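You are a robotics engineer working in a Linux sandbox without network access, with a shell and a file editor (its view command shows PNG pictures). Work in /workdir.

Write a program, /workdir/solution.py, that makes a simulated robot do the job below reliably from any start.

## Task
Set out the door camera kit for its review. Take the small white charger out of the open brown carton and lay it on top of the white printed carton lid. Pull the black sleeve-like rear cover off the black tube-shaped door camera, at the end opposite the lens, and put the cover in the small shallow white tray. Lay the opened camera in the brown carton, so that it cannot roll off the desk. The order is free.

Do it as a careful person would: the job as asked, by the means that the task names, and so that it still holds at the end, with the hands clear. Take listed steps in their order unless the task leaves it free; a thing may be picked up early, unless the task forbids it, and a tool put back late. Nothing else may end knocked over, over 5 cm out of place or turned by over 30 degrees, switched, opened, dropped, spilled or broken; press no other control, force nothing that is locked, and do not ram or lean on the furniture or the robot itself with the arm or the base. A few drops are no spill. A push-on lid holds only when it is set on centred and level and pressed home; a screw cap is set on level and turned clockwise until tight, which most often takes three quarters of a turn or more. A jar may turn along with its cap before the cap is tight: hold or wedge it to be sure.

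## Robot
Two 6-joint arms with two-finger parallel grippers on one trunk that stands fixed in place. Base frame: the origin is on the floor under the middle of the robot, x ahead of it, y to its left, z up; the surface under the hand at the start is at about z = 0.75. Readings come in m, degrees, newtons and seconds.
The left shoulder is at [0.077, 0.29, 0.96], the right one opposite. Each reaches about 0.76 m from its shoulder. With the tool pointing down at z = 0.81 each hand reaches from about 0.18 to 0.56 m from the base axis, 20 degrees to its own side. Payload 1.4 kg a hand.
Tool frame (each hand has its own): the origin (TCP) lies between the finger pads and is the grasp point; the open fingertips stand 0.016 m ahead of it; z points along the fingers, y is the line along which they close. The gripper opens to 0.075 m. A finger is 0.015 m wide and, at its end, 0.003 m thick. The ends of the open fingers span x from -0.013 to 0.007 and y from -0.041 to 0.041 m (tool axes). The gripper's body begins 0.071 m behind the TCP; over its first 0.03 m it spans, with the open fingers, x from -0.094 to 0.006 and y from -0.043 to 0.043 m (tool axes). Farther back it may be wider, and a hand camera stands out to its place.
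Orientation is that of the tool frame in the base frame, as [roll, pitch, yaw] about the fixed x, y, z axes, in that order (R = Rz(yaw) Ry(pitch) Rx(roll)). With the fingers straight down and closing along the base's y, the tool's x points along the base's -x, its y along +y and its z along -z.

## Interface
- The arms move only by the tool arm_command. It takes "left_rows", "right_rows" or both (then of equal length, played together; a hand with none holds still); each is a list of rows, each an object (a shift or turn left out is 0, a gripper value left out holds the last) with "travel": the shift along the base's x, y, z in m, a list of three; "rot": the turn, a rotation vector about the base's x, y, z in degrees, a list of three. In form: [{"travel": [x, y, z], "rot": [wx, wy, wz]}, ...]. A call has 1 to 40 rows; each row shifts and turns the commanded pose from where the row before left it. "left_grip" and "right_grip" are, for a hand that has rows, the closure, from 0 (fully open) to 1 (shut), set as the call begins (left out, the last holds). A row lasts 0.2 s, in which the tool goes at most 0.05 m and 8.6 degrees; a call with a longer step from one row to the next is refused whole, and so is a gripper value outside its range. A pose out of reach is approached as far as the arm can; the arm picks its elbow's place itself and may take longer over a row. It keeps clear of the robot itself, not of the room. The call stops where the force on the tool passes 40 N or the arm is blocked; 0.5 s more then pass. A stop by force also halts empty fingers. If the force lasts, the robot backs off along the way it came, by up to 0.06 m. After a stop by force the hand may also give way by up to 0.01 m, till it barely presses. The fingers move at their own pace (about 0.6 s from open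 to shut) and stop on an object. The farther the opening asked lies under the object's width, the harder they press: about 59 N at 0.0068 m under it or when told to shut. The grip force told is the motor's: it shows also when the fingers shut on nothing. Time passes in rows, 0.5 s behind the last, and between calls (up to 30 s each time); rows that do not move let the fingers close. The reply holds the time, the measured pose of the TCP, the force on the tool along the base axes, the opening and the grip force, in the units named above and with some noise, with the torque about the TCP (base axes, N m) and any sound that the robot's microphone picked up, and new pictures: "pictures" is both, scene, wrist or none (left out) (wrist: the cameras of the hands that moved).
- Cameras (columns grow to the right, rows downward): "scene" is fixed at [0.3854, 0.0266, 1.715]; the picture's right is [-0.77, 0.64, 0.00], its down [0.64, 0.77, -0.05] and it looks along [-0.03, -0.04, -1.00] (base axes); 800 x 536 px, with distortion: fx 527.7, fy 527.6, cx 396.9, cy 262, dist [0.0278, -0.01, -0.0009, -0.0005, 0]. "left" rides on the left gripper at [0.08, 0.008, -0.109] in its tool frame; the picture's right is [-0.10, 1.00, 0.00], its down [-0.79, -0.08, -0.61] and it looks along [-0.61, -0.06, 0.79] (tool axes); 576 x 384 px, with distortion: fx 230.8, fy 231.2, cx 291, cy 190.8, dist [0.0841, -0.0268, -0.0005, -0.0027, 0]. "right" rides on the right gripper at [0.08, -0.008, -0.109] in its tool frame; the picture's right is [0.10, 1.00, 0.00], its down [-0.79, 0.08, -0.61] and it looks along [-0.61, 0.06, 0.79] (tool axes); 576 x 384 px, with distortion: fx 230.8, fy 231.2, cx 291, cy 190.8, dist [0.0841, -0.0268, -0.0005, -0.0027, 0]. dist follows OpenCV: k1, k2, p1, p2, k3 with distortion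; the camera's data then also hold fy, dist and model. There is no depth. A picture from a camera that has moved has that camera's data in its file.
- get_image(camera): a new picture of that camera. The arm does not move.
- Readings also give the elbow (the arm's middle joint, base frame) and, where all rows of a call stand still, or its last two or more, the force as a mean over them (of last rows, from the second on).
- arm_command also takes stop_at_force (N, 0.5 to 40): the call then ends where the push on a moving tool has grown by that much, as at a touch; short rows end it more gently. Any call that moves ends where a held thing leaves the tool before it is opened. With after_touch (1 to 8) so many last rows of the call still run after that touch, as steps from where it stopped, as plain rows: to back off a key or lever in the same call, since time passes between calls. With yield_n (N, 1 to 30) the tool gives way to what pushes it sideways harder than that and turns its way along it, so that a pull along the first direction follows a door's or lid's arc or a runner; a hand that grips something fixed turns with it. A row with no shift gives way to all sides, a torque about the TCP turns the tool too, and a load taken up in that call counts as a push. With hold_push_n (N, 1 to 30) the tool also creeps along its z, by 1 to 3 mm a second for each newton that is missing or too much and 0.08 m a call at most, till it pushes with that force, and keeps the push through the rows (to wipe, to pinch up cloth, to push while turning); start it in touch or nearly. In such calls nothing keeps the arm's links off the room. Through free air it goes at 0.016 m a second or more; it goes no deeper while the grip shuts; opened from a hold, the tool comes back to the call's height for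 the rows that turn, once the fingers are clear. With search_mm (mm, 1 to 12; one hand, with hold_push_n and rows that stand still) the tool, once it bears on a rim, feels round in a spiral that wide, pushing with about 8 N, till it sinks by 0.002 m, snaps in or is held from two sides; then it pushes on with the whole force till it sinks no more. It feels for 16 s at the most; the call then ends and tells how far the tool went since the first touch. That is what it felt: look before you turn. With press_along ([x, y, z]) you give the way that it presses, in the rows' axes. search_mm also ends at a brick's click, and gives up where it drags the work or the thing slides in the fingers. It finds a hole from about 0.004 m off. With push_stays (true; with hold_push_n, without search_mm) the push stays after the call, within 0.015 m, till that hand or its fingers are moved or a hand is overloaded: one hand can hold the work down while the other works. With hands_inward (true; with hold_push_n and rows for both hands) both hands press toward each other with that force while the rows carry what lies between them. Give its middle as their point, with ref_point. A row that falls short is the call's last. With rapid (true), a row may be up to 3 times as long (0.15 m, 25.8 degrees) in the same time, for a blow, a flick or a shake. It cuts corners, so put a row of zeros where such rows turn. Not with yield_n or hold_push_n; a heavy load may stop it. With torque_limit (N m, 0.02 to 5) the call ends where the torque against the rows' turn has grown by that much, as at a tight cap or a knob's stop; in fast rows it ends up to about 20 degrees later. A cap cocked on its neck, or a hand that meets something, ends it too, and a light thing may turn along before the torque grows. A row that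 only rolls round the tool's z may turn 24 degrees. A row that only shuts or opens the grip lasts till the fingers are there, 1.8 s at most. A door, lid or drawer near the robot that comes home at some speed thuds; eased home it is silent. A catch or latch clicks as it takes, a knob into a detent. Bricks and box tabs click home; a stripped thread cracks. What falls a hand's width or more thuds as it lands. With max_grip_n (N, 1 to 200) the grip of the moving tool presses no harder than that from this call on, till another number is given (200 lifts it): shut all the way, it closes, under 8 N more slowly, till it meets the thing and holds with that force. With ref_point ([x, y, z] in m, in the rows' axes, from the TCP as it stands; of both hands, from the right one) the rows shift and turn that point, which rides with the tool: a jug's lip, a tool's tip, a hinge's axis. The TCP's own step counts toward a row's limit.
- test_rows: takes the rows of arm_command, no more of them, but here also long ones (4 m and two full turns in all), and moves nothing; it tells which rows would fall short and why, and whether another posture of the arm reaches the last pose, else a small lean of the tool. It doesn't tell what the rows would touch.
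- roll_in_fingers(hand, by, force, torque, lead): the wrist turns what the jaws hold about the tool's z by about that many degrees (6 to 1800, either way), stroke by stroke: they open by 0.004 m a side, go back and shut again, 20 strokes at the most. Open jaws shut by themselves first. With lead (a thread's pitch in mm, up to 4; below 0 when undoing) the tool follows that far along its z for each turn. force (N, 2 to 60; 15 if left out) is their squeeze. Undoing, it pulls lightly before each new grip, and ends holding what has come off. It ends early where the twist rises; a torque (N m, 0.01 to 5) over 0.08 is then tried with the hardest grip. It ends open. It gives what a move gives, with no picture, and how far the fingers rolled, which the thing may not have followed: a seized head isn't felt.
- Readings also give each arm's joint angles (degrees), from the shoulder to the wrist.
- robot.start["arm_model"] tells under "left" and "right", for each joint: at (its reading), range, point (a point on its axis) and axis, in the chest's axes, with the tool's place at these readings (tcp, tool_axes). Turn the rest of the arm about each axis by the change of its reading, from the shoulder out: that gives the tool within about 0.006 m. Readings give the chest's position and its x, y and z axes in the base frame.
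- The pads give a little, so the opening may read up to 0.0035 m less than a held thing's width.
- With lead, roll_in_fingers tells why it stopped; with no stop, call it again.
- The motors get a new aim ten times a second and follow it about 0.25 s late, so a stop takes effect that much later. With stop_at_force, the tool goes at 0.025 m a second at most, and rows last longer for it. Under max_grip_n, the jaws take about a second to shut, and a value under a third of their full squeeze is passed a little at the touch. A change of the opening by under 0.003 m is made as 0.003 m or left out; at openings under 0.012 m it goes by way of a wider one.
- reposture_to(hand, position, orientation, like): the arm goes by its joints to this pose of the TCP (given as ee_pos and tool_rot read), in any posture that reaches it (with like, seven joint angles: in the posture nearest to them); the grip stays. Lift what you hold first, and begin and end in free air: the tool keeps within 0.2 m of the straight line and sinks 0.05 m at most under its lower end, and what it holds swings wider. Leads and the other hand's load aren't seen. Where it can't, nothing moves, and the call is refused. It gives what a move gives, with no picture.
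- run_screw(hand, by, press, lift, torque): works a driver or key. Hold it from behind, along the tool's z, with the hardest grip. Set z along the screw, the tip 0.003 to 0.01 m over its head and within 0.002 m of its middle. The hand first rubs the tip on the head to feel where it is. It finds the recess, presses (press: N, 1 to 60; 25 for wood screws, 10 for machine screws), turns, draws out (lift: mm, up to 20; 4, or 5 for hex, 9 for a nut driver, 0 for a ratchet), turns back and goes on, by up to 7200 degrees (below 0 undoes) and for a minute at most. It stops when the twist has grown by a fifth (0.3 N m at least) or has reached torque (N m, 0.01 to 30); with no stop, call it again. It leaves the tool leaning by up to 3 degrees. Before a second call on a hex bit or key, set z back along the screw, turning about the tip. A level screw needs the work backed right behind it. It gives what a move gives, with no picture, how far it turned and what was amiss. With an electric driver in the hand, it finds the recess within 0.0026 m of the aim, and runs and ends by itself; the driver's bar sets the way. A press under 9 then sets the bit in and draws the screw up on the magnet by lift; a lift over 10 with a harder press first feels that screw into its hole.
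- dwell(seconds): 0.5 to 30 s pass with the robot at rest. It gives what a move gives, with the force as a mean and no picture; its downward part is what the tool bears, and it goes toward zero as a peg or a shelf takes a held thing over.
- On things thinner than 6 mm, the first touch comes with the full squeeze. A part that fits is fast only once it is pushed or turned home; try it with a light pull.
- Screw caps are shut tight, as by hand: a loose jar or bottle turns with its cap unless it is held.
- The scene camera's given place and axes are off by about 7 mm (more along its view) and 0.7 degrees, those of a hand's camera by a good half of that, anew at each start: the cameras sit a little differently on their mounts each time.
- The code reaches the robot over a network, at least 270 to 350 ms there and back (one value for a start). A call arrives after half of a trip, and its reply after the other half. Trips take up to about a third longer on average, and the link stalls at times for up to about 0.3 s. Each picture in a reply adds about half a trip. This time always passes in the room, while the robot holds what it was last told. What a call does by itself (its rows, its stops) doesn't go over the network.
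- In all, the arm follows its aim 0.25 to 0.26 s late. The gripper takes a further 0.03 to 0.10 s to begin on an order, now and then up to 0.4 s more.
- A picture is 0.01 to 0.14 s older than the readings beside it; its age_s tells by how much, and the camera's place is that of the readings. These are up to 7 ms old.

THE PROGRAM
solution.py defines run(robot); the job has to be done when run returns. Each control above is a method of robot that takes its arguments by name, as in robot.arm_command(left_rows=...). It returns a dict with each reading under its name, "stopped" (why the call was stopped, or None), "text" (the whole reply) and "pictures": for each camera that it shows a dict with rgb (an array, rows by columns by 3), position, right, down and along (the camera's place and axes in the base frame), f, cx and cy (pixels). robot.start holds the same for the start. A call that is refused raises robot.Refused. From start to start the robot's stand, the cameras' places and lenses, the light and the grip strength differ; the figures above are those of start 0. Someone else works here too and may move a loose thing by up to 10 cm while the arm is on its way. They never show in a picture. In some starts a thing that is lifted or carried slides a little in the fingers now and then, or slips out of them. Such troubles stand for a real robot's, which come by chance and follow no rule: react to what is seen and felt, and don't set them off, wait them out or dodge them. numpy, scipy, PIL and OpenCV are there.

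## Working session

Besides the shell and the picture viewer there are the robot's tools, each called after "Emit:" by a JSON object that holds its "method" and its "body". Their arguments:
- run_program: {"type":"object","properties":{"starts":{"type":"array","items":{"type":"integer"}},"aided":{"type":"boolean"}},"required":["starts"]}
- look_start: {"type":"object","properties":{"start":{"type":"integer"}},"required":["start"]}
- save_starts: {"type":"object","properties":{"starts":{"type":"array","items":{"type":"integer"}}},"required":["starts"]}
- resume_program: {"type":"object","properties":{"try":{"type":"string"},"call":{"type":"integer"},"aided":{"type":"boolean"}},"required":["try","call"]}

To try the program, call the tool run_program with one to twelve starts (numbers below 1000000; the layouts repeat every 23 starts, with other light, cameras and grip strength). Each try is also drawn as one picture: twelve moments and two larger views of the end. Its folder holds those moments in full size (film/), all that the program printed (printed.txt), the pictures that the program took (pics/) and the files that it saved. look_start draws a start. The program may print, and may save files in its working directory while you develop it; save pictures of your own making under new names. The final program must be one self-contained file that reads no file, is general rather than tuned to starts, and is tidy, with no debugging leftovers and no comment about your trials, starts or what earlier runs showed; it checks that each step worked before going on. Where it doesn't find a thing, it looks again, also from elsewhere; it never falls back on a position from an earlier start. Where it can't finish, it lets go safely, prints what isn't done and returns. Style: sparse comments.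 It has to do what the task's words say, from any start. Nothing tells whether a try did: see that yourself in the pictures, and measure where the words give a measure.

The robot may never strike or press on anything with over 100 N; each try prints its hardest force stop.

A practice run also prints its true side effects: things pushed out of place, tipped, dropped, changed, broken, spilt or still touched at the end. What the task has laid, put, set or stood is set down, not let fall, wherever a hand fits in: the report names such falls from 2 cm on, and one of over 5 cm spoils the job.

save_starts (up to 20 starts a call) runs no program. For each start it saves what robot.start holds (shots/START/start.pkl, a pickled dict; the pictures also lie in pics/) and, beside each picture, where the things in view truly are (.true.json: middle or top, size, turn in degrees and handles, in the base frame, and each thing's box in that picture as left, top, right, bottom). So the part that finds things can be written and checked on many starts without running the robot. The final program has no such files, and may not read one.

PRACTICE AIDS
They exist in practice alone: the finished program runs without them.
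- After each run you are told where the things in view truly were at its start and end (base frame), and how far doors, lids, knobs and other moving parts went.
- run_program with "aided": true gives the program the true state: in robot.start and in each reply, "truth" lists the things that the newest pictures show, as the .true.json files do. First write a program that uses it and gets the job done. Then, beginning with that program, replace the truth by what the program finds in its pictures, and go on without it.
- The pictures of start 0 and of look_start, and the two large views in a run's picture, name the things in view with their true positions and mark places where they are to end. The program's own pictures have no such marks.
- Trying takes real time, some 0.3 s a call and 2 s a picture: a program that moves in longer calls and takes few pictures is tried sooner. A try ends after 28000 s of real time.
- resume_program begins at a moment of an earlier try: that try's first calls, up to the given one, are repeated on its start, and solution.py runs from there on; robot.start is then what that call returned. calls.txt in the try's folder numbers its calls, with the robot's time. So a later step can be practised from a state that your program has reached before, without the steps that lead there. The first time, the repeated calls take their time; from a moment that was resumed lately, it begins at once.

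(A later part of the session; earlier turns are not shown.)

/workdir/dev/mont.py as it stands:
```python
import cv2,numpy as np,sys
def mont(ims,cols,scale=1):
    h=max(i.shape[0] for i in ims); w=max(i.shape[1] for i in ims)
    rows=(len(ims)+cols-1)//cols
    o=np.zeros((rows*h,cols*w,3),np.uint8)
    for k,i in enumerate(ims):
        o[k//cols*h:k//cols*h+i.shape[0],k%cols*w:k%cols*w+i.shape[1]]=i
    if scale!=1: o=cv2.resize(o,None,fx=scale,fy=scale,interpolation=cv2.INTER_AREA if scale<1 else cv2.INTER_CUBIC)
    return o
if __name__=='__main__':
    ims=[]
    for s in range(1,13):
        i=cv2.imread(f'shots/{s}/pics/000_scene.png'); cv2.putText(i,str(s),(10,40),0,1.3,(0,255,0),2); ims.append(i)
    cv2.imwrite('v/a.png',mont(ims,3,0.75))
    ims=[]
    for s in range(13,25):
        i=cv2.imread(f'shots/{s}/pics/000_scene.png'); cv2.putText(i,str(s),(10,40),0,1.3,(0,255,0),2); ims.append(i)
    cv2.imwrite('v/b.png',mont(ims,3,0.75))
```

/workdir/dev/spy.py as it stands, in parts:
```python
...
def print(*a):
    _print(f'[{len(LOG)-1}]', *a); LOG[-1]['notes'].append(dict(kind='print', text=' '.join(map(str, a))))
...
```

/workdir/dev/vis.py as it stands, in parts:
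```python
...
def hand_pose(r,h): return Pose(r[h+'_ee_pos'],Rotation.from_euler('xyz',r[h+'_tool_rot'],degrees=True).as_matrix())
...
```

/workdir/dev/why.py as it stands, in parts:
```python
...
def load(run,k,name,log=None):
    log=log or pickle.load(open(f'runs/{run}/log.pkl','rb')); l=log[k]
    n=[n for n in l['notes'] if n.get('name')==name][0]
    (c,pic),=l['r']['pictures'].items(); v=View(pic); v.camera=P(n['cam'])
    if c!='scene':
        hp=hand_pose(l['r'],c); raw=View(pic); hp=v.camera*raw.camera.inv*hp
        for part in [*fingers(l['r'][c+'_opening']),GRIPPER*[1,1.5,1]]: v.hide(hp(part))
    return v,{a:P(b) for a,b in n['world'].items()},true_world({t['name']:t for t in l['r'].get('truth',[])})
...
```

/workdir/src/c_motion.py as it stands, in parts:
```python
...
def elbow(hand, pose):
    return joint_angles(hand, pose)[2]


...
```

Emit:
{"method": "run_program", "body": {"starts": [3,60,61,63,62,47,65,66], "aided": true}}

```text
start 3: the program ran to its end; ended at 392 s after 142 calls; force stops 6, the hardest at 40 N; side effects: none; picture: runs/032_start3/film.png
truly, at the start (base frame, m): usb charger middle [0.539, 0.111, 0.779], turned -135.0 degrees; carton lid middle [0.29, -0.106, 0.761], turned -135.0 degrees; door camera middle [0.467, -0.018, 0.767], turned 131.0 degrees; camera carton middle [0.551, 0.1, 0.775], turned -135.0 degrees; fisheye lens middle [0.437, -0.047, 0.765], turned -19.0 degrees; focus ring middle [0.444, -0.04, 0.765], turned to 60.0 degrees (shut 0.0, open 120.0); camera antenna middle [0.441, -0.026, 0.757], turned to 0.9 degrees (shut 0.0, open 90.0); rear cover middle [0.485, -0.002, 0.769], turned 131.0 degrees; parts tray middle [0.587, -0.134, 0.755], turned -135.0 degrees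; usb cable middle [0.651, -0.251, 0.755]; twist tie middle [0.659, -0.252, 0.756]; power bank middle [0.294, -0.514, 0.761], turned -65.0 degrees
truly, at the end (base frame, m): usb charger middle [0.288, -0.116, 0.791], turned -138.0 degrees; carton lid middle [0.29, -0.106, 0.761], turned -135.0 degrees; door camera middle [0.466, -0.019, 0.767], turned 133.0 degrees; camera carton middle [0.539, 0.074, 0.775], turned -138.0 degrees; power bank button middle [0.277, -0.537, 0.773], slid to -0.0 (shut 0.0, open 0.002); power bank middle [0.294, -0.514, 0.761], turned -65.0 degrees; mains switch middle [0.301, -0.731, 0.795], turned to -11.0 degrees (shut -11.0, open 11.0); caution sign middle [0.569, -0.56, 0.81], turned 179.0 degrees; pen middle [0.141, -0.764, 0.755], turned -115.0 degrees; back leaf middle [0.568, -0.59, 0.81], turned to 28.0 degrees (shut 0.0, open 28.0); stubby screwdriver middle [0.191, -0.856, 0.766], turned -25.0 degrees
truly, parts that move: focus ring turns from 0 (shut) to 120 (open) degrees: 60 at the start, 60 to 60 on the way, 60 at the end; camera antenna turns from 0 (shut) to 90 (open) degrees: 0.9 at the start, 0.9 to 0.9 on the way, 0.9 at the end; back leaf turns from 0 (shut) to 28 (open) degrees: 28 at the start, 28 to 28 on the way, 28 at the end; left mouse button turns from 0 (shut) to 2 (open) degrees: -0 at the start, -0 to -0 on the way, -0 at the end; scroll wheel turns from 0 (shut) to 360 (open) degrees: -0 at the start, -0 to -0 on the way, -0 at the end; right mouse button turns from 0 (shut) to 2 (open) degrees: -0 at the start, -0 to -0 on the way, -0 at the end; down arrow key slides from 0 (shut) to 2 (open) mm: -0 at the start, -0 to -0 on the way, -0 at the end; left arrow key slides from 0 (shut) to 2 (open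) mm: -0 at the start, -0 to -0 on the way, -0 at the end
[16] Looking again: DROPPED.
[25] Looking again: the arm was stopped: stopped in row 2 (left hand): the force on the tool passed its limit at 40 N (the readings are from after the stop); the commanded pose is now the measured one.
[34] Looking again: the arm was stopped: stopped in row 2 (left hand): the force on the tool passed its limit at 40 N (the readings are from after the stop); the commanded pose is now the measured one.
[44] Looking again: the arm was stopped: stopped in row 2 (left hand): the force on the tool passed its limit at 40 N (the readings are from after the stop); the commanded pose is now the measured one.
[54] Looking again: the arm was stopped: stopped in row 2 (left hand): the force on the tool passed its limit at 40 N (the readings are from after the stop); the commanded pose is now the measured one.
[64] Looking again: the arm was stopped: stopped in row 1 (left hand): the force on the tool passed its limit at 40 N (the readings are from after the stop); the commanded pose is now the measured one.
[81] Looking again: DROPPED.
[88] Looking again: the charger does not lie under the hand as expected.
[101] Looking again: the fingers did not get round the charger.
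[115] Looking again: DROPPED.
[142] Not done: the camera is not opened.
calls 143 cpu 71

start 60: the program ran to its end; ended at 190 s after 76 calls; force stops 0; side effects: none; picture: runs/032_start60/film.png
truly, at the start (base frame, m): usb charger middle [0.539, 0.182, 0.779], turned -135.0 degrees; carton lid middle [0.29, -0.035, 0.761], turned -135.0 degrees; door camera middle [0.467, 0.052, 0.767], turned 131.0 degrees; camera carton middle [0.551, 0.171, 0.775], turned -135.0 degrees; fisheye lens middle [0.437, 0.023, 0.765], turned -19.0 degrees; focus ring middle [0.444, 0.03, 0.765], turned to 60.0 degrees (shut 0.0, open 120.0); camera antenna middle [0.441, 0.045, 0.757], turned to 0.9 degrees (shut 0.0, open 90.0); rear cover middle [0.485, 0.069, 0.769], turned 131.0 degrees; parts tray middle [0.587, -0.064, 0.755], turned -135.0 degrees; power bank middle [0.294, -0.443, 0.761], turned -65.0 degrees
truly, at the end (base frame, m): usb charger middle [0.287, -0.033, 0.783], turned -44.0 degrees; carton lid middle [0.29, -0.035, 0.761], turned -135.0 degrees; door camera middle [0.467, 0.052, 0.767], turned 131.0 degrees; camera carton middle [0.529, 0.169, 0.775], turned -136.0 degrees; power bank button middle [0.277, -0.467, 0.773], slid to -0.0 (shut 0.0, open 0.002); power bank middle [0.294, -0.443, 0.761], turned -65.0 degrees; mains switch middle [0.301, -0.66, 0.795], turned to -11.0 degrees (shut -11.0, open 11.0); pen middle [0.141, -0.693, 0.755], turned -115.0 degrees; stubby screwdriver middle [0.191, -0.785, 0.766], turned -25.0 degrees; back leaf middle [0.568, -0.519, 0.81], turned to 28.0 degrees (shut 0.0, open 28.0); caution sign middle [0.569, -0.489, 0.81], turned 179.0 degrees; usb stick middle [0.283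, -0.849, 0.754], turned -105.0 degrees
truly, parts that move: focus ring turns from 0 (shut) to 120 (open) degrees: 60 at the start, 60 to 60 on the way, 60 at the end; camera antenna turns from 0 (shut) to 90 (open) degrees: 0.9 at the start, 0.9 to 0.9 on the way, 0.9 at the end; mains switch turns from -11 (shut) to 11 (open) degrees: -11 at the start, -11 to -11 on the way, -11 at the end; back leaf turns from 0 (shut) to 28 (open) degrees: 28 at the start, 28 to 28 on the way, 28 at the end; power bank button slides from 0 (shut) to 2 (open) mm: -0 at the start, -0 to -0 on the way, -0 at the end; left mouse button turns from 0 (shut) to 2 (open) degrees: -0 at the start, -0 to -0 on the way, -0 at the end; scroll wheel turns from 0 (shut) to 360 (open) degrees: -0 at the start, -0 to -0 on the way, -0 at the end; right mouse button turns from 0 (shut) to 2 (open) degrees: -0 at the start, -0 to -0 on the way, -0 at the end
[14] Looking again: DROPPED.
[31] Looking again: DROPPED.
[47] Looking again: DROPPED.
[76] Not done: the camera is not opened.
calls 77 cpu 31

start 61: the program ran to its end; ended at 188 s after 77 calls; force stops 0; side effects: none; picture: runs/032_start61/film.png
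truly, at the start (base frame, m): usb charger middle [0.575, 0.217, 0.779], turned -135.0 degrees; carton lid middle [0.325, 0.0, 0.761], turned -135.0 degrees; door camera middle [0.503, 0.088, 0.767], turned 131.0 degrees; camera carton middle [0.586, 0.206, 0.775], turned -135.0 degrees; camera antenna middle [0.477, 0.08, 0.757], turned to 0.9 degrees (shut 0.0, open 90.0); focus ring middle [0.479, 0.066, 0.765], turned to 60.0 degrees (shut 0.0, open 120.0); fisheye lens middle [0.472, 0.059, 0.765], turned -19.0 degrees; rear cover middle [0.52, 0.105, 0.769], turned 131.0 degrees; power bank middle [0.329, -0.408, 0.761], turned -65.0 degrees; power bank button middle [0.312, -0.431, 0.773], slid to -0.0 (shut 0.0, open 0.002); parts tray middle [0.622, -0.028, 0.755], turned -135.0 degrees
truly, at the end (base frame, m): usb charger middle [0.329, 0.007, 0.783], turned 134.0 degrees; carton lid middle [0.325, 0.0, 0.761], turned -135.0 degrees; door camera middle [0.503, 0.088, 0.767], turned 131.0 degrees; camera carton middle [0.565, 0.201, 0.775], turned -141.0 degrees; power bank button middle [0.312, -0.431, 0.773], slid to -0.0 (shut 0.0, open 0.002); mains switch middle [0.337, -0.625, 0.795], turned to -11.0 degrees (shut -11.0, open 11.0); power bank middle [0.329, -0.408, 0.761], turned -65.0 degrees; pen middle [0.177, -0.658, 0.755], turned -115.0 degrees; stubby screwdriver middle [0.226, -0.749, 0.766], turned -25.0 degrees; usb stick middle [0.318, -0.813, 0.754], turned -105.0 degrees; back leaf middle [0.604, -0.484, 0.81], turned to 28.0 degrees (shut 0.0, open 28.0); caution sign middle [0.604, -0.454, 0.81], turned 179.0 degrees
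truly, parts that move: camera antenna turns from 0 (shut) to 90 (open) degrees: 0.9 at the start, 0.9 to 0.9 on the way, 0.9 at the end; focus ring turns from 0 (shut) to 120 (open) degrees: 60 at the start, 60 to 60 on the way, 60 at the end; power bank button slides from 0 (shut) to 2 (open) mm: -0 at the start, -0 to -0 on the way, -0 at the end; back leaf turns from 0 (shut) to 28 (open) degrees: 28 at the start, 28 to 28 on the way, 28 at the end; left mouse button turns from 0 (shut) to 2 (open) degrees: -0 at the start, -0 to -0 on the way, -0 at the end; right mouse button turns from 0 (shut) to 2 (open) degrees: -0 at the start, -0 to -0 on the way, -0 at the end; down arrow key slides from 0 (shut) to 2 (open) mm: -0 at the start, -0 to -0 on the way, -0 at the end; left arrow key slides from 0 (shut) to 2 (open) mm: -0 at the start, -0 to -0 on the way, -0 at the end
[16] Looking again: DROPPED.
[33] Looking again: DROPPED.
[49] Looking again: DROPPED.
[77] Not done: the camera is not opened.
calls 78 cpu 32

start 63: the program ran to its end; ended at 390 s after 141 calls; force stops 0; side effects: none; picture: runs/032_start63/film.png
truly, at the start (base frame, m): usb charger middle [0.575, 0.217, 0.779], turned -135.0 degrees; carton lid middle [0.325, 0.0, 0.761], turned -135.0 degrees; door camera middle [0.503, 0.088, 0.767], turned 131.0 degrees; camera carton middle [0.586, 0.206, 0.775], turned -135.0 degrees; fisheye lens middle [0.472, 0.059, 0.765], turned -19.0 degrees; focus ring middle [0.48, 0.066, 0.765], turned to 60.0 degrees (shut 0.0, open 120.0); camera antenna middle [0.477, 0.08, 0.757], turned to 0.9 degrees (shut 0.0, open 90.0); rear cover middle [0.521, 0.105, 0.769], turned 131.0 degrees; power bank middle [0.329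, -0.408, 0.761], turned -65.0 degrees; power bank button middle [0.312, -0.431, 0.773], slid to -0.0 (shut 0.0, open 0.002); parts tray middle [0.622, -0.028, 0.755], turned -135.0 degrees
truly, at the end (base frame, m): usb charger middle [0.332, 0.009, 0.783], turned 125.0 degrees; carton lid middle [0.325, 0.0, 0.761], turned -135.0 degrees; door camera middle [0.503, 0.088, 0.767], turned 131.0 degrees; camera carton middle [0.557, 0.205, 0.775], turned -133.0 degrees; power bank button middle [0.312, -0.431, 0.773], slid to -0.0 (shut 0.0, open 0.002); mains switch middle [0.336, -0.625, 0.795], turned to -11.0 degrees (shut -11.0, open 11.0); power bank middle [0.329, -0.408, 0.761], turned -65.0 degrees; pen middle [0.177, -0.658, 0.755], turned -115.0 degrees; stubby screwdriver middle [0.226, -0.75, 0.766], turned -25.0 degrees; usb stick middle [0.318, -0.813, 0.754], turned -105.0 degrees; back leaf middle [0.604, -0.484, 0.81], turned to 28.0 degrees (shut 0.0, open 28.0); caution sign middle [0.604, -0.454, 0.81], turned 179.0 degrees
truly, parts that move: focus ring turns from 0 (shut) to 120 (open) degrees: 60 at the start, 60 to 60 on the way, 60 at the end; camera antenna turns from 0 (shut) to 90 (open) degrees: 0.9 at the start, 0.9 to 0.9 on the way, 0.9 at the end; power bank button slides from 0 (shut) to 2 (open) mm: -0 at the start, -0 to -0 on the way, -0 at the end; back leaf turns from 0 (shut) to 28 (open) degrees: 28 at the start, 28 to 28 on the way, 28 at the end; left mouse button turns from 0 (shut) to 2 (open) degrees: -0 at the start, -0 to -0 on the way, -0 at the end; right mouse button turns from 0 (shut) to 2 (open) degrees: -0 at the start, -0 to -0 on the way, -0 at the end; down arrow key slides from 0 (shut) to 2 (open) mm: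 -0 at the start, -0 to -0 on the way, -0 at the end; right arrow key slides from 0 (shut) to 2 (open) mm: -0 at the start, -0 to -0 on the way, -0 at the end
[14] Looking again: DROPPED.
[29] Looking again: DROPPED.
[46] Looking again: the fingers did not get round the charger.
[67] Looking again: the fingers did not get round the charger.
[84] Looking again: DROPPED.
[91] Looking again: the charger does not lie under the hand as expected.
[98] Looking again: the charger does not lie under the hand as expected.
[105] Looking again: the charger does not lie under the hand as expected.
[112] Looking again: the charger does not lie under the hand as expected.
[141] Not done: the camera is not opened.
calls 142 cpu 77

start 62: the program ran to its end; ended at 314 s after 107 calls; force stops 0; side effects: none; picture: runs/032_start62/film.png
truly, at the start (base frame, m): usb charger middle [0.539, 0.182, 0.779], turned -135.0 degrees; carton lid middle [0.29, -0.035, 0.761], turned -135.0 degrees; door camera middle [0.467, 0.052, 0.767], turned 131.0 degrees; camera carton middle [0.551, 0.171, 0.775], turned -135.0 degrees; fisheye lens middle [0.437, 0.023, 0.765], turned -19.0 degrees; focus ring middle [0.444, 0.03, 0.765], turned to 60.0 degrees (shut 0.0, open 120.0); camera antenna middle [0.441, 0.045, 0.757], turned to 0.9 degrees (shut 0.0, open 90.0); rear cover middle [0.485, 0.069, 0.769], turned 131.0 degrees; parts tray middle [0.587, -0.064, 0.755], turned -135.0 degrees
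truly, at the end (base frame, m): usb charger middle [0.292, -0.033, 0.783], turned -44.0 degrees; carton lid middle [0.29, -0.035, 0.761], turned -135.0 degrees; door camera middle [0.467, 0.052, 0.767], turned 131.0 degrees; camera carton middle [0.539, 0.182, 0.775], turned -134.0 degrees; power bank button middle [0.277, -0.466, 0.773], slid to -0.0 (shut 0.0, open 0.002); power bank middle [0.294, -0.443, 0.761], turned -65.0 degrees; mains switch middle [0.301, -0.66, 0.795], turned to -11.0 degrees (shut -11.0, open 11.0); pen middle [0.142, -0.693, 0.755], turned -115.0 degrees; stubby screwdriver middle [0.191, -0.785, 0.766], turned -25.0 degrees; back leaf middle [0.568, -0.519, 0.81], turned to 28.0 degrees (shut 0.0, open 28.0); caution sign middle [0.569, -0.489, 0.81], turned 179.0 degrees; usb stick middle [0.283, -0.848, 0.754], turned -105.0 degrees
truly, parts that move: focus ring turns from 0 (shut) to 120 (open) degrees: 60 at the start, 60 to 60 on the way, 60 at the end; camera antenna turns from 0 (shut) to 90 (open) degrees: 0.9 at the start, 0.9 to 0.9 on the way, 0.9 at the end; back leaf turns from 0 (shut) to 28 (open) degrees: 28 at the start, 28 to 28 on the way, 28 at the end; power bank button slides from 0 (shut) to 2 (open) mm: -0 at the start, -0 to -0 on the way, -0 at the end; left mouse button turns from 0 (shut) to 2 (open) degrees: -0 at the start, -0 to -0 on the way, -0 at the end; scroll wheel turns from 0 (shut) to 360 (open) degrees: -0 at the start, -0 to -0 on the way, -0 at the end; right mouse button turns from 0 (shut) to 2 (open) degrees: -0 at the start, -0 to -0 on the way, -0 at the end; down arrow key slides from 0 (shut) to 2 (open) mm: -0 at the start, -0 to -0 on the way, -0 at the end
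[16] Looking again: DROPPED.
[32] Looking again: DROPPED.
[49] Looking again: DROPPED.
[56] Looking again: the charger does not lie under the hand as expected.
[60] Looking again: the charger is not where it was thought to be.
[77] The charger is nowhere to be seen.
[77] Looking again: the charger was not found.
[107] Not done: the camera is not opened.
calls 108 cpu 51

start 47: the program ran to its end; ended at 199 s after 75 calls; force stops 0; side effects: none; picture: runs/032_start47/film.png
truly, at the start (base frame, m): usb charger middle [0.539, 0.182, 0.779], turned -135.0 degrees; carton lid middle [0.29, -0.035, 0.761], turned -135.0 degrees; door camera middle [0.467, 0.052, 0.767], turned 131.0 degrees; camera carton middle [0.551, 0.171, 0.775], turned -135.0 degrees; fisheye lens middle [0.437, 0.023, 0.765], turned -19.0 degrees; focus ring middle [0.444, 0.03, 0.765], turned to 60.0 degrees (shut 0.0, open 120.0); camera antenna middle [0.441, 0.045, 0.757], turned to 0.9 degrees (shut 0.0, open 90.0); rear cover middle [0.485, 0.069, 0.769], turned 131.0 degrees; parts tray middle [0.587, -0.064, 0.755], turned -135.0 degrees; power bank middle [0.294, -0.443, 0.761], turned -65.0 degrees
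truly, at the end (base frame, m): usb charger middle [0.29, -0.036, 0.783], turned 135.0 degrees; carton lid middle [0.29, -0.035, 0.761], turned -135.0 degrees; door camera middle [0.467, 0.052, 0.767], turned 131.0 degrees; camera carton middle [0.53, 0.163, 0.775], turned -141.0 degrees; power bank button middle [0.277, -0.466, 0.773], slid to -0.0 (shut 0.0, open 0.002); power bank middle [0.294, -0.443, 0.761], turned -65.0 degrees; mains switch middle [0.301, -0.66, 0.795], turned to -11.0 degrees (shut -11.0, open 11.0); pen middle [0.142, -0.693, 0.755], turned -115.0 degrees; stubby screwdriver middle [0.191, -0.785, 0.766], turned -25.0 degrees; back leaf middle [0.568, -0.519, 0.81], turned to 28.0 degrees (shut 0.0, open 28.0); caution sign middle [0.569, -0.489, 0.81], turned 179.0 degrees; usb stick middle [0.283, -0.848, 0.754], turned -105.0 degrees
truly, parts that move: focus ring turns from 0 (shut) to 120 (open) degrees: 60 at the start, 60 to 60 on the way, 60 at the end; camera antenna turns from 0 (shut) to 90 (open) degrees: 0.9 at the start, 0.9 to 0.9 on the way, 0.9 at the end; mains switch turns from -11 (shut) to 11 (open) degrees: -11 at the start, -11 to -11 on the way, -11 at the end; back leaf turns from 0 (shut) to 28 (open) degrees: 28 at the start, 28 to 28 on the way, 28 at the end; left mouse button turns from 0 (shut) to 2 (open) degrees: -0 at the start, -0 to -0 on the way, -0 at the end; scroll wheel turns from 0 (shut) to 360 (open) degrees: -0 at the start, -0 to -0 on the way, -0 at the end; right mouse button turns from 0 (shut) to 2 (open) degrees: -0 at the start, -0 to -0 on the way, -0 at the end; power bank button slides from 0 (shut) to 2 (open) mm: -0 at the start, -0 to -0 on the way, -0 at the end
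[16] Looking again: DROPPED.
[30] Looking again: DROPPED.
[47] Looking again: DROPPED.
[75] Not done: the camera is not opened.
calls 76 cpu 34

start 65: the program ran to its end; ended at 415 s after 127 calls; force stops 0; side effects: charger on the floor; charger was dropped, not set down; picture: runs/032_start65/film.png
truly, at the start (base frame, m): usb charger middle [0.575, 0.217, 0.779], turned -135.0 degrees; carton lid middle [0.325, 0.0, 0.761], turned -135.0 degrees; door camera middle [0.503, 0.088, 0.767], turned 131.0 degrees; camera carton middle [0.586, 0.206, 0.775], turned -135.0 degrees; fisheye lens middle [0.472, 0.059, 0.765], turned -19.0 degrees; focus ring middle [0.479, 0.066, 0.765], turned to 60.0 degrees (shut 0.0, open 120.0); camera antenna middle [0.477, 0.08, 0.757], turned to 0.9 degrees (shut 0.0, open 90.0); rear cover middle [0.52, 0.105, 0.769], turned 131.0 degrees; power bank middle [0.329, -0.408, 0.761], turned -65.0 degrees; parts tray middle [0.622, -0.028, 0.755], turned -135.0 degrees
truly, at the end (base frame, m): usb charger middle [-0.547, 0.82, 0.011], turned -67.0 degrees; carton lid middle [0.325, 0.0, 0.761], turned -135.0 degrees; door camera middle [0.503, 0.088, 0.767], turned 131.0 degrees; camera carton middle [0.586, 0.212, 0.775], turned -137.0 degrees; power bank button middle [0.312, -0.431, 0.773], slid to -0.0 (shut 0.0, open 0.002); mains switch middle [0.337, -0.625, 0.795], turned to -11.0 degrees (shut -11.0, open 11.0); power bank middle [0.329, -0.408, 0.761], turned -65.0 degrees; pen middle [0.177, -0.658, 0.755], turned -115.0 degrees; stubby screwdriver middle [0.226, -0.749, 0.766], turned -25.0 degrees; back leaf middle [0.604, -0.484, 0.81], turned to 28.0 degrees (shut 0.0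, open 28.0); caution sign middle [0.604, -0.454, 0.81], turned 179.0 degrees
truly, parts that move: focus ring turns from 0 (shut) to 120 (open) degrees: 60 at the start, 60 to 60 on the way, 60 at the end; camera antenna turns from 0 (shut) to 90 (open) degrees: 0.9 at the start, 0.9 to 0.9 on the way, 0.9 at the end; mains switch turns from -11 (shut) to 11 (open) degrees: -11 at the start, -11 to -11 on the way, -11 at the end; back leaf turns from 0 (shut) to 28 (open) degrees: 28 at the start, 28 to 28 on the way, 28 at the end; power bank button slides from 0 (shut) to 2 (open) mm: -0 at the start, -0 to -0 on the way, -0 at the end; left mouse button turns from 0 (shut) to 2 (open) degrees: -0 at the start, -0 to -0 on the way, -0 at the end; right mouse button turns from 0 (shut) to 2 (open) degrees: -0 at the start, -0 to -0 on the way, -0 at the end; scroll wheel turns from 0 (shut) to 360 (open) degrees: -0 at the start, -0 to -0 on the way, -0 at the end
[15] Looking again: DROPPED.
[31] Looking again: DROPPED.
[50] The charger is nowhere to be seen.
[50] Looking again: the charger was not found.
[69] The charger is nowhere to be seen.
[69] Looking again: the charger was not found.
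[88] The charger is nowhere to be seen.
[88] Looking again: the charger was not found.
[107] The charger is nowhere to be seen.
[107] Looking again: the charger was not found.
[126] The charger is nowhere to be seen.
[127] Not done: the charger is not in or on the lid.
[127] Not done: the camera is not opened.
calls 128 cpu 66

start 66: the program ran to its end; ended at 219 s after 83 calls; force stops 0; side effects: none; picture: runs/032_start66/film.png
truly, at the start (base frame, m): usb charger middle [0.575, 0.217, 0.779], turned -135.0 degrees; carton lid middle [0.325, 0.0, 0.761], turned -135.0 degrees; door camera middle [0.503, 0.088, 0.767], turned 131.0 degrees; camera carton middle [0.586, 0.206, 0.775], turned -135.0 degrees; camera antenna middle [0.477, 0.08, 0.757], turned to 0.9 degrees (shut 0.0, open 90.0); focus ring middle [0.48, 0.066, 0.765], turned to 60.0 degrees (shut 0.0, open 120.0); fisheye lens middle [0.472, 0.059, 0.765], turned -19.0 degrees; rear cover middle [0.521, 0.105, 0.769], turned 131.0 degrees; power bank middle [0.329, -0.408, 0.761], turned -65.0 degrees; power bank button middle [0.312, -0.431, 0.773], slid to -0.0 (shut 0.0, open 0.002)
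truly, at the end (base frame, m): usb charger middle [0.322, 0.008, 0.791], turned 42.0 degrees; carton lid middle [0.325, 0.0, 0.761], turned -135.0 degrees; door camera middle [0.503, 0.088, 0.767], turned 131.0 degrees; camera carton middle [0.567, 0.213, 0.775], turned -138.0 degrees; power bank button middle [0.312, -0.431, 0.773], slid to -0.0 (shut 0.0, open 0.002); mains switch middle [0.336, -0.625, 0.795], turned to -11.0 degrees (shut -11.0, open 11.0); power bank middle [0.329, -0.408, 0.761], turned -65.0 degrees; pen middle [0.177, -0.658, 0.755], turned -115.0 degrees; stubby screwdriver middle [0.226, -0.75, 0.766], turned -25.0 degrees; usb stick middle [0.318, -0.813, 0.754], turned -105.0 degrees; back leaf middle [0.604, -0.484, 0.81], turned to 28.0 degrees (shut 0.0, open 28.0); caution sign middle [0.604, -0.454, 0.81], turned 179.0 degrees
truly, parts that move: camera antenna turns from 0 (shut) to 90 (open) degrees: 0.9 at the start, 0.9 to 0.9 on the way, 0.9 at the end; focus ring turns from 0 (shut) to 120 (open) degrees: 60 at the start, 60 to 60 on the way, 60 at the end; power bank button slides from 0 (shut) to 2 (open) mm: -0 at the start, -0 to -0 on the way, -0 at the end; back leaf turns from 0 (shut) to 28 (open) degrees: 28 at the start, 28 to 28 on the way, 28 at the end; left mouse button turns from 0 (shut) to 2 (open) degrees: -0 at the start, -0 to -0 on the way, -0 at the end; right mouse button turns from 0 (shut) to 2 (open) degrees: -0 at the start, -0 to -0 on the way, -0 at the end; left arrow key slides from 0 (shut) to 2 (open) mm: -0 at the start, -0 to -0 on the way, -0 at the end; right control key slides from 0 (shut) to 2 (open) mm: -0 at the start, -0 to -0 on the way, -0 at the end
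[14] Looking again: DROPPED.
[31] Looking again: DROPPED.
[49] Looking again: DROPPED.
[56] Looking again: the charger does not lie under the hand as expected.
[83] Not done: the camera is not opened.
calls 84 cpu 40
```

```bash
cd /workdir; export OMP_NUM_THREADS=1; python3 dev/lv.py 032_start65 15 36 -v | cut -c1-220; cp v/a.png v/b.png;  python3 dev/lv.py 032_start3 17 46 -v | cut -c1-200
```

```text
15   l[0.549 0.192 0.885] lag[1 2 7] o70.4 F[1 0 1] !!Looking again: DROPPED.  thud
16 survey/stand_by  l[0.24  0.502 0.975] lag[ 0  2 -5] o70.4 F[ 0 -1 -1]  
17 survey/view  |carton 0.71 d[1 0 0] h0 |lid 0.96 d[0 1 0] h-0 |tray 0.80 [ 0.622 -0.027  0.75 ] |onlid 0.00 |charge 0.91 d[1 1 1] h1 |camera 0.85 [0.503 0.09  0.767]  
18 pick:charger/plan_grasp/confirm/inspect:charger/travel  l[0.538 0.189 0.908] lag[1 2 3] o70.4 F[-6  2 -2]  
19 pick:charger/plan_grasp/confirm/inspect:charger/view  |carton 0.66 d[ 9 -9 0] h-1 |charge 1.00 d[-6 5 2] h-2  
20 pick:charger/travel  l[0.54  0.216 0.836] lag[0 1 4] o55.4 F[-13   1   0]  
21 pick:charger/settle  l[0.552 0.212 0.831] lag[3 0 3] o55.4 F[-13   2  -2]  
22 pick:charger/follow/view  |charge 0.92 d[2 0 3] h-1  
23 pick:charger/settle  l[0.56  0.209 0.835] lag[4 2 4] o55.4 F[-9  3  0]  
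24 pick:charger/settle  l[0.554 0.208 0.794] lag[ 0  3 -6] o55.4 F[0 0 0]  
25 pick:charger/settle  l[0.551 0.203 0.808] lag[ 2  1 -3] o55.4 F[13 -1  0]  
26 pick:charger/sink/settle  l[0.549 0.204 0.79 ] lag[ 2  1 -1] o55.4 F[-4  0  0]  
27 pick:charger/sink/settle  l[0.549 0.204 0.784] lag[2 1 5] o55.4 F[-10   1   1]  
28 pick:charger/sink/settle  l[0.549 0.205 0.778] lag[1 1 4] o55.4 F[-5  2  0]  
29 pick:charger/grip  l[0.55  0.204 0.777] lag[2 1 4] o37.7 F[-7  1  0]  
30 travel  l[0.528 0.235 0.86 ] lag[-1  0  0] o37.7 F[-11   1  -1]  
31   l[0.529 0.235 0.861] lag[1 0 1] o69.7 F[-7  1 -2] !!Looking again: DROPPED.  thud, thud, thud
32 survey/stand_by  l[0.24  0.499 0.974] lag[ 0 -1 -6] o69.7 F[ 1  0 -2]  thud
33 survey/view  |carton 0.78 d[1 0 0] h-0 |lid 0.96 d[0 1 0] h-0 |tray 0.80 [ 0.622 -0.027  0.75 ] |onlid 0.00 |charge 0.59 d[1389 -620 750] h-39  
34 survey/hunt:charger/inspect:charger/travel  l[0.442 0.009 0.906] lag[3 1 0] o69.7 F[-6  5 -2]  
35 survey/hunt:charger/inspect:charger/view  |lid 0.37 d[ 0 -7 6] h-1 |lid 0.36 d[ 0 -6 6] h-1 |lid 0.36 d[ 0 -5 10] h-0 |charge 0.48 d[ 939 -822 737] h-39  
17 survey/stand_by  l[0.237 0.503 0.976] lag[-3  3 -4] o70.4 F[-1 -2 -3]  
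18 survey/view  |carton 0.74 d[2 4 0] h-0 |lid 0.96 d[1 7 0] h-0 |tray 0.94 [ 0.587 -0.129  0.75 ] |onlid 0.00 |charge 0.90 d[1 4 1] h-1 |camera 0.82 [ 0.467 -0.012  0.767]  
19 pick:charger/plan_grasp/confirm/inspect:charger/travel  l[0.505 0.104 0.906] lag[-2  5  1] o70.4 F[-12   7  -4]  
20 pick:charger/plan_grasp/confirm/inspect:charger/view  |carton 0.67 d[ 3 -22  4] h-1 |carton 0.54 d[ 4 -24  9] h1 |charge 1.01 d[-5 -8 5] h-1  
21 pick:charger/travel  l[0.504 0.105 0.84 ] lag[-1  1  5] o67.3 F[ 1 -2  0]  
22 pick:charger/settle  l[0.521 0.097 0.834] lag[1 0 3] o67.3 F[-13   5   0]  
23 pick:charger/follow/view  |charge 0.87 d[ 6 -12  6] h-1  
24 pick:charger/settle  l[0.535 0.091 0.8  ] lag[  4  -1 -32] o67.3 F[-14   6  -3] stopped in row 2 (left hand): the force on the tool passed its limit at 40 N (the readings are from after the stop); 
25 pick:charger/settle  l[0.53  0.092 0.78 ] lag[ -5   1 -19] o67.3 F[ 4 -2 -2] !!Looking again: the arm was stopped: stopped in row 2 (left hand): the force on the tool passed its limit at 40 N (the 
26 survey/stand_by  l[0.248 0.499 0.992] lag[ 8 -1 12] o67.3 F[ 0 -1 -1]  
27 survey/view  |carton 0.73 d[2 4 0] h-0 |lid 0.96 d[1 7 0] h-0 |tray 0.94 [ 0.587 -0.129  0.75 ] |charge 0.93 d[1 5 1] h-0 |camera 0.83 [ 0.468 -0.012  0.767]  
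28 pick:charger/plan_grasp/confirm/inspect:charger/travel  l[0.51  0.096 0.921] lag[ 4  3 16] o67.3 F[-10   6  -4]  
29 pick:charger/plan_grasp/confirm/inspect:charger/view  |carton 0.65 d[ 4 -23  5] h-0 |carton 0.63 d[ 4 -23  6] h-0 |charge 1.01 d[-3 -8 5] h-1  
30 pick:charger/travel  l[0.506 0.096 0.858] lag[ 5 -3 22] o67.3 F[-1  0  2]  
31 pick:charger/settle  l[0.516 0.09  0.836] lag[ 7 -5 22] o67.3 F[-13   5  -1]  
32 pick:charger/follow/view  |charge 0.88 d[ 7 -12  8] h-0  
33 pick:charger/settle  l[0.528 0.085 0.794] lag[ 10  -7 -28] o67.3 F[-26  11  -6] stopped in row 2 (left hand): the force on the tool passed its limit at 40 N (the readings are from after the stop); 
34 pick:charger/settle  l[0.504 0.096 0.836] lag[-25  11  42] o67.3 F[11 -5  0] !!Looking again: the arm was stopped: stopped in row 2 (left hand): the force on the tool passed its limit at 40 N (the 
35 survey/stand_by  l[0.243 0.494 0.987] lag[ 3 -6  7] o67.3 F[ 0 -1 -2]  
36 survey/view  |carton 0.68 d[1 6 0] h-1 |lid 0.96 d[1 7 0] h-0 |tray 0.94 [ 0.587 -0.129  0.75 ] |charge 0.95 d[1 5 1] h-1 |camera 0.80 [ 0.467 -0.012  0.767]  
37 pick:charger/plan_grasp/confirm/inspect:charger/travel  l[0.506 0.095 0.917] lag[ 2  4 12] o67.3 F[-10   6  -4]  
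38 pick:charger/plan_grasp/confirm/inspect:charger/view  |carton 0.64 d[ 4 -23  5] h-1 |carton 0.59 d[ 7 -26  6] h-1 |charge 1.00 d[-5 -7 6] h-1  
39 pick:charger/travel  l[0.503 0.093 0.849] lag[ 2 -1 12] o67.3 F[ 2 -1  0]  
40 pick:charger/settle  l[0.513 0.088 0.837] lag[ 5 -2 13] o67.3 F[-11   5   0]  
41 pick:charger/follow/view  |charge 0.86 d[ 5 -12  6] h-0  
42 pick:charger/settle  l[0.543 0.073 0.843] lag[ 26 -12  19] o67.3 F[-13   4  -1]  
43 pick:charger/settle  l[0.533 0.078 0.789] lag[ 39 -18   1] o67.3 F[-27  12  -6] stopped in row 2 (left hand): the force on the tool passed its limit at 40 N (the readings are from after the stop); 
44 pick:charger/settle  l[0.505 0.091 0.829] lag[-28  13  40] o67.3 F[ 9 -4 -1] !!Looking again: the arm was stopped: stopped in row 2 (left hand): the force on the tool passed its limit at 40 N (the 
45 survey/stand_by  l[0.243 0.496 0.989] lag[ 3 -4  9] o67.3 F[-2 -2 -2]  
```

View /workdir/v/b.png

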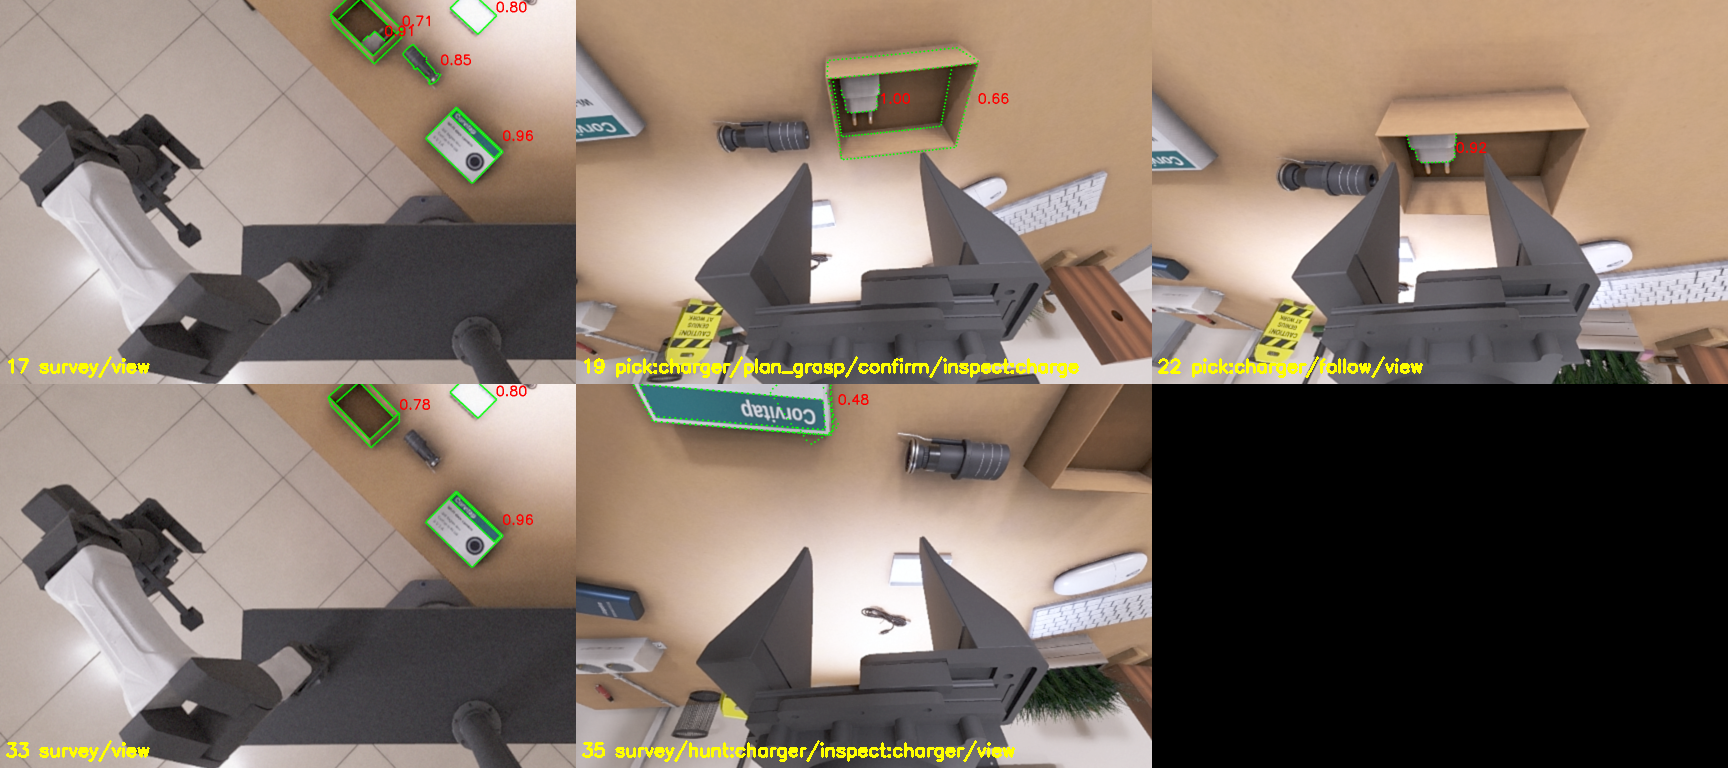

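```bash
cd /workdir; cat > /tmp/q.py <<'EOF'
import sys; sys.path.insert(0,'dev')
from vis import *
import pickle
np.set_printoptions(precision=3,suppress=True,linewidth=200)
log=pickle.load(open('runs/032_start3/log.pkl','rb'))
for k in [*range(19,27),*range(30,36),*range(40,46),*range(68,80)]:
    l=log[k]; r=l['r']
    if 'left_ee_pos' not in r: continue
    print(k,l['call'][:6],l['tag'][-14:],np.array(r['left_ee_pos']),np.round(r['left_tool_rot']),'aim',l['aim']['left'][0],'q',np.round(r['left_joint angles'])[[1,3,4]],'model',round(elbow('left',hand_pose(r,'left'))),np.round(r['left_wrist_force']),(r['stopped'] or '')[:60],l['kw'] if l['call']!='arm_command' else '')
EOF
python3 /tmp/q.py; cat dev/elbow.py | head -30; grep -n "^2[3-6]" runs/032_start3/calls.txt | cut -c1-300
```

```text
19 arm_co charger/travel [0.505 0.104 0.906] [175.  10. 122.] aim [0.507 0.099 0.905] q [51. 48. 70.] model 48 [-12.   7.  -4.]  
20 arm_co t:charger/view [0.505 0.104 0.908] [174.  10. 122.] aim [0.507 0.099 0.905] q [51. 48. 70.] model 48 [-7.  3. -1.]  
21 arm_co charger/travel [0.504 0.105 0.84 ] [-175.   10.  123.] aim [0.505 0.104 0.835] q [59. 47. 68.] model 47 [ 1. -2.  0.]  
22 arm_co charger/settle [0.521 0.097 0.834] [-174.   11.  124.] aim [0.52  0.097 0.831] q [68. 32. 74.] model 32 [-13.   5.  -0.]  
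23 arm_co er/follow/view [0.519 0.098 0.836] [-174.   10.  124.] aim [0.52  0.097 0.831] q [67. 32. 75.] model 33 [-12.   4.  -0.]  
24 arm_co charger/settle [0.535 0.091 0.8  ] [-175.   12.  124.] aim [0.53  0.092 0.831] q [75. 26. 73.] model 26 [-14.   6.  -3.] stopped in row 2 (left hand): the force on the tool passed i 
25 repost charger/settle [0.53  0.092 0.78 ] [-174.   10.  124.] aim [0.535 0.091 0.8  ] q [76. 27. 71.] model 27 [ 4. -2. -2.] stopped (left hand): the force on the tool passed its limit  {'hand': 'left', 'position': [0.5118194701979706, 0.10107379551005716, 0.8496], 'orientation': [-174.9, 11.50000000000001, 123.5]}
26 arm_co urvey/stand_by [0.248 0.499 0.992] [ 179.   12. -136.] aim [0.24 0.5  0.98] q [ -1. 102.  67.] model 102 [ 0. -1. -1.]  
30 arm_co charger/travel [0.506 0.096 0.858] [-176.   12.  121.] aim [0.501 0.098 0.836] q [58. 45. 70.] model 45 [-1. -0.  2.]  
31 arm_co charger/settle [0.516 0.09  0.836] [-174.   10.  121.] aim [0.509 0.095 0.814] q [68. 31. 76.] model 31 [-13.   5.  -1.]  
32 arm_co er/follow/view [0.516 0.09  0.83 ] [-174.   10.  121.] aim [0.509 0.095 0.814] q [69. 31. 76.] model 31 [-10.   4.  -1.]  
33 arm_co charger/settle [0.528 0.085 0.794] [-175.   11.  121.] aim [0.519 0.092 0.822] q [74. 28. 72.] model 28 [-26.  11.  -6.] stopped in row 2 (left hand): the force on the tool passed i 
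34 repost charger/settle [0.504 0.096 0.836] [-174.   10.  121.] aim [0.528 0.085 0.794] q [62. 43. 70.] model 43 [11. -5.  0.]  {'hand': 'left', 'position': [0.5057783571380434, 0.09542722137741871, 0.8437], 'orientation': [-174.69999999999996, 11.000000000000004, 121.0]}
35 arm_co urvey/stand_by [0.243 0.494 0.987] [ 180.   11. -136.] aim [0.24 0.5  0.98] q [ -2. 104.  66.] model 104 [-0. -1. -2.]  
40 arm_co charger/settle [0.513 0.088 0.837] [-175.   10.  120.] aim [0.508 0.09  0.825] q [66. 34. 74.] model 34 [-11.   5.  -0.]  
41 arm_co er/follow/view [0.512 0.088 0.837] [-174.   10.  120.] aim [0.508 0.09  0.825] q [66. 34. 74.] model 35 [-12.   5.  -0.]  
42 arm_co charger/settle [0.543 0.073 0.843] [-178.   16.  120.] aim [0.516 0.085 0.824] q [71. 23. 74.] model 23 [-13.   4.  -1.]  
43 arm_co charger/settle [0.533 0.078 0.789] [-176.   12.  120.] aim [0.494 0.096 0.788] q [75. 28. 70.] model 28 [-27.  12.  -6.] stopped in row 2 (left hand): the force on the tool passed i 
44 repost charger/settle [0.505 0.091 0.829] [-174.   10.  120.] aim [0.533 0.078 0.789] q [62. 44. 68.] model 44 [ 9. -4. -1.]  {'hand': 'left', 'position': [0.5102677241303105, 0.0887197970299939, 0.8390000000000001], 'orientation': [-175.59999999999997, 12.10000000000001, 120.2]}
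45 arm_co urvey/stand_by [0.243 0.496 0.989] [ 179.   12. -136.] aim [0.24 0.5  0.98] q [ -2. 104.  66.] model 104 [-2. -2. -2.]  
68 arm_co t:charger/view [0.503 0.089 0.913] [174.  11. 114.] aim [0.5   0.087 0.905] q [49. 49. 69.] model 49 [-9.  5. -3.]  
69 arm_co charger/travel [0.497 0.089 0.842] [179.   6. 116.] aim [0.495 0.086 0.832] q [59. 47. 68.] model 47 [-9.  4. -1.]  
70 arm_co charger/settle [0.507 0.082 0.83 ] [180.   5. 117.] aim [0.501 0.079 0.822] q [66. 37. 73.] model 37 [-13.   7.  -1.]  
71 arm_co er/follow/view [0.506 0.082 0.83 ] [180.   5. 117.] aim [0.501 0.079 0.822] q [66. 37. 73.] model 37 [-10.   5.  -2.]  
72 arm_co charger/settle [0.526 0.067 0.835] [177.   9. 116.] aim [0.505 0.072 0.823] q [72. 23. 76.] model 24 [-9.  6. -2.]  
73 arm_co charger/settle [0.491 0.084 0.789] [-177.    1.  117.] aim [0.489 0.081 0.79 ] q [73. 33. 76.] model 33 [12. -7. -1.]  
74 arm_co charger/settle [0.505 0.077 0.801] [-180.    4.  117.] aim [0.505 0.076 0.803] q [69. 36. 71.] model 36 [ 4. -3. -1.]  
75 arm_co er/sink/settle [0.507 0.078 0.788] [180.   5. 117.] aim [0.507 0.077 0.788] q [69. 40. 67.] model 40 [10. -5. -1.]  
76 arm_co er/sink/settle [0.509 0.077 0.781] [179.   6. 117.] aim [0.508 0.077 0.776] q [69. 42. 64.] model 42 [ 3. -1. -0.]  
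77 arm_co er/sink/settle [0.509 0.078 0.781] [180.   5. 116.] aim [0.506 0.078 0.771] q [69. 42. 65.] model 42 [-13.   7.   1.]  
78 arm_co er/sink/settle [0.509 0.078 0.779] [180.   5. 116.] aim [0.505 0.078 0.766] q [69. 41. 65.] model 41 [-13.   6.   2.]  
79 arm_co k:charger/grip [0.51  0.077 0.779] [180.   5. 116.] aim [0.505 0.078 0.766] q [70. 41. 65.] model 41 [-7.  4.  0.]  
from vis import *
import pickle,sys,glob
rows=[]; ph={}
for run in sorted(sum([glob.glob('runs/'+g) for g in sys.argv[1:]],[])):
    try: log=pickle.load(open(run+'/log.pkl','rb'))
    except Exception: continue
    T={t['name']:t for t in log[0]['r'].get('truth',[])}
    lay='?' if 'camera carton' not in T else 'C' if T['camera carton']['centre'][0]>.57 else 'B' if T['camera carton']['centre'][1]>.15 else 'A'
    best={}
    for l in log:
        r=l['r']
        if l['call']!='arm_command': continue
        for h in HANDS:
            if h in l['aim'] and ('lay' in l['tag'] or 'sink' in l['tag'] or 'follow' in l['tag']) and r[h+'_ee_pos'][2]<.88 and r[h+'_ee_pos'][0]>.5:
                q=r[h+'_joint angles'][3]; F=norm(r[h+'_wrist_force']); rows.append((q,F))
                key=(lay,l['tag'].split('/')[0],h); b=best.setdefault(key,[99,0]); b[0]=min(b[0],q); b[1]=max(b[1],F)
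    for k,b in best.items(): ph.setdefault(k,[]).append(b)
rows=np.array(rows)
for a in range(15,70,5):
    s=rows[(rows[:,0]>=a)&(rows[:,0]<a+5)]
    if len(s): print(a,len(s),np.percentile(s[:,1],[50,90,100]).round())
for k,v in sorted(ph.items()):
    v=np.array(v)
    if len(v)>2: print(k,len(v),'min elbow',np.percentile(v[:,0],[0,50]).round(),'maxF',np.percentile(v[:,1],[50,100]).round())
23:23 67.0 s arm_command
24:24 68.8 s arm_command
25:25 69.7 s reposture_to
26:26 76.5 s arm_command
```

```bash
cd /workdir; export OMP_NUM_THREADS=1; python3 - <<'EOF'
import pickle
log=pickle.load(open('runs/032_start3/log.pkl','rb'))
for k in (24,25,34): print(k,[a for a in log[k]['r']],log[k]['r']['stopped'],log[k]['r']['heard'])
EOF
python3 dev/elbow.py '025_*' '027_*' '028_*'
```

```text
24 ['stopped', 'clock', 'left_ee_pos', 'left_tool_rot', 'left_wrist_force', 'left_wrist_torque', 'left_opening', 'left_gripper_force', 'left_joint angles', 'left_elbow', 'left hand out of reach, approached as far as the arm can', 'right_ee_pos', 'right_tool_rot', 'right_wrist_force', 'right_wrist_torque', 'right_opening', 'right_gripper_force', 'right_joint angles', 'right_elbow', "left joints allow a turn about the tool's z of", 'chest position', 'chest axes', 'stops so far', 'stopped in row 2 (left hand)', 'truth', 'pictures', 'heard'] stopped in row 2 (left hand): the force on the tool passed its limit at 40 N (the readings are from after the stop); the commanded pose is now the measured one left hand out of reach, approached as far as the arm can: row 2 (row 2: the arm can't take that pose from this posture; short by 0.007 m and 0.0 degre
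25 ['stopped', 'clock', 'left_ee_pos', 'left_tool_rot', 'left_wrist_force', 'left_wrist_torque', 'left_opening', 'left_gripper_force', 'left_joint angles', 'left_elbow', 'right_ee_pos', 'right_tool_rot', 'right_wrist_force', 'right_wrist_torque', 'right_opening', 'right_gripper_force', 'right_joint angles', 'right_elbow', 'chest position', 'chest axes', 'stops so far', 'stopped (left hand)', 'truth', 'pictures', 'heard'] stopped (left hand): the force on the tool passed its limit at 40 N (the readings are from after the stop); the commanded pose is now the measured one 
34 ['stopped', 'clock', 'left_ee_pos', 'left_tool_rot', 'left_wrist_force', 'left_wrist_torque', 'left_opening', 'left_gripper_force', 'left_joint angles', 'left_elbow', 'right_ee_pos', 'right_tool_rot', 'right_wrist_force', 'right_wrist_torque', 'right_opening', 'right_gripper_force', 'right_joint angles', 'right_elbow', 'chest position', 'chest axes', 'stops so far', 'truth', 'pictures', 'heard'] None 
30 1 [11. 11. 11.]
35 13 [ 7. 16. 21.]
40 28 [ 7. 12. 14.]
45 53 [ 5. 10. 16.]
50 67 [ 5. 10. 15.]
55 55 [ 3.  9. 13.]
60 46 [ 3.  8. 13.]
65 10 [ 2. 10. 10.]
('B', 'pick:charger', 'left') 6 min elbow [35. 45.] maxF [ 7. 21.]
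('B', 'put_down:cover', 'right') 5 min elbow [74. 76.] maxF [6. 7.]
('B', 'put_down:opened camera', 'left') 5 min elbow [57. 59.] maxF [ 7. 10.]
('C', 'pick:charger', 'left') 8 min elbow [37. 46.] maxF [11. 16.]
('C', 'put_down:cover', 'right') 6 min elbow [53. 56.] maxF [10. 14.]
('C', 'put_down:opened camera', 'left') 6 min elbow [40. 45.] maxF [12. 15.]
```

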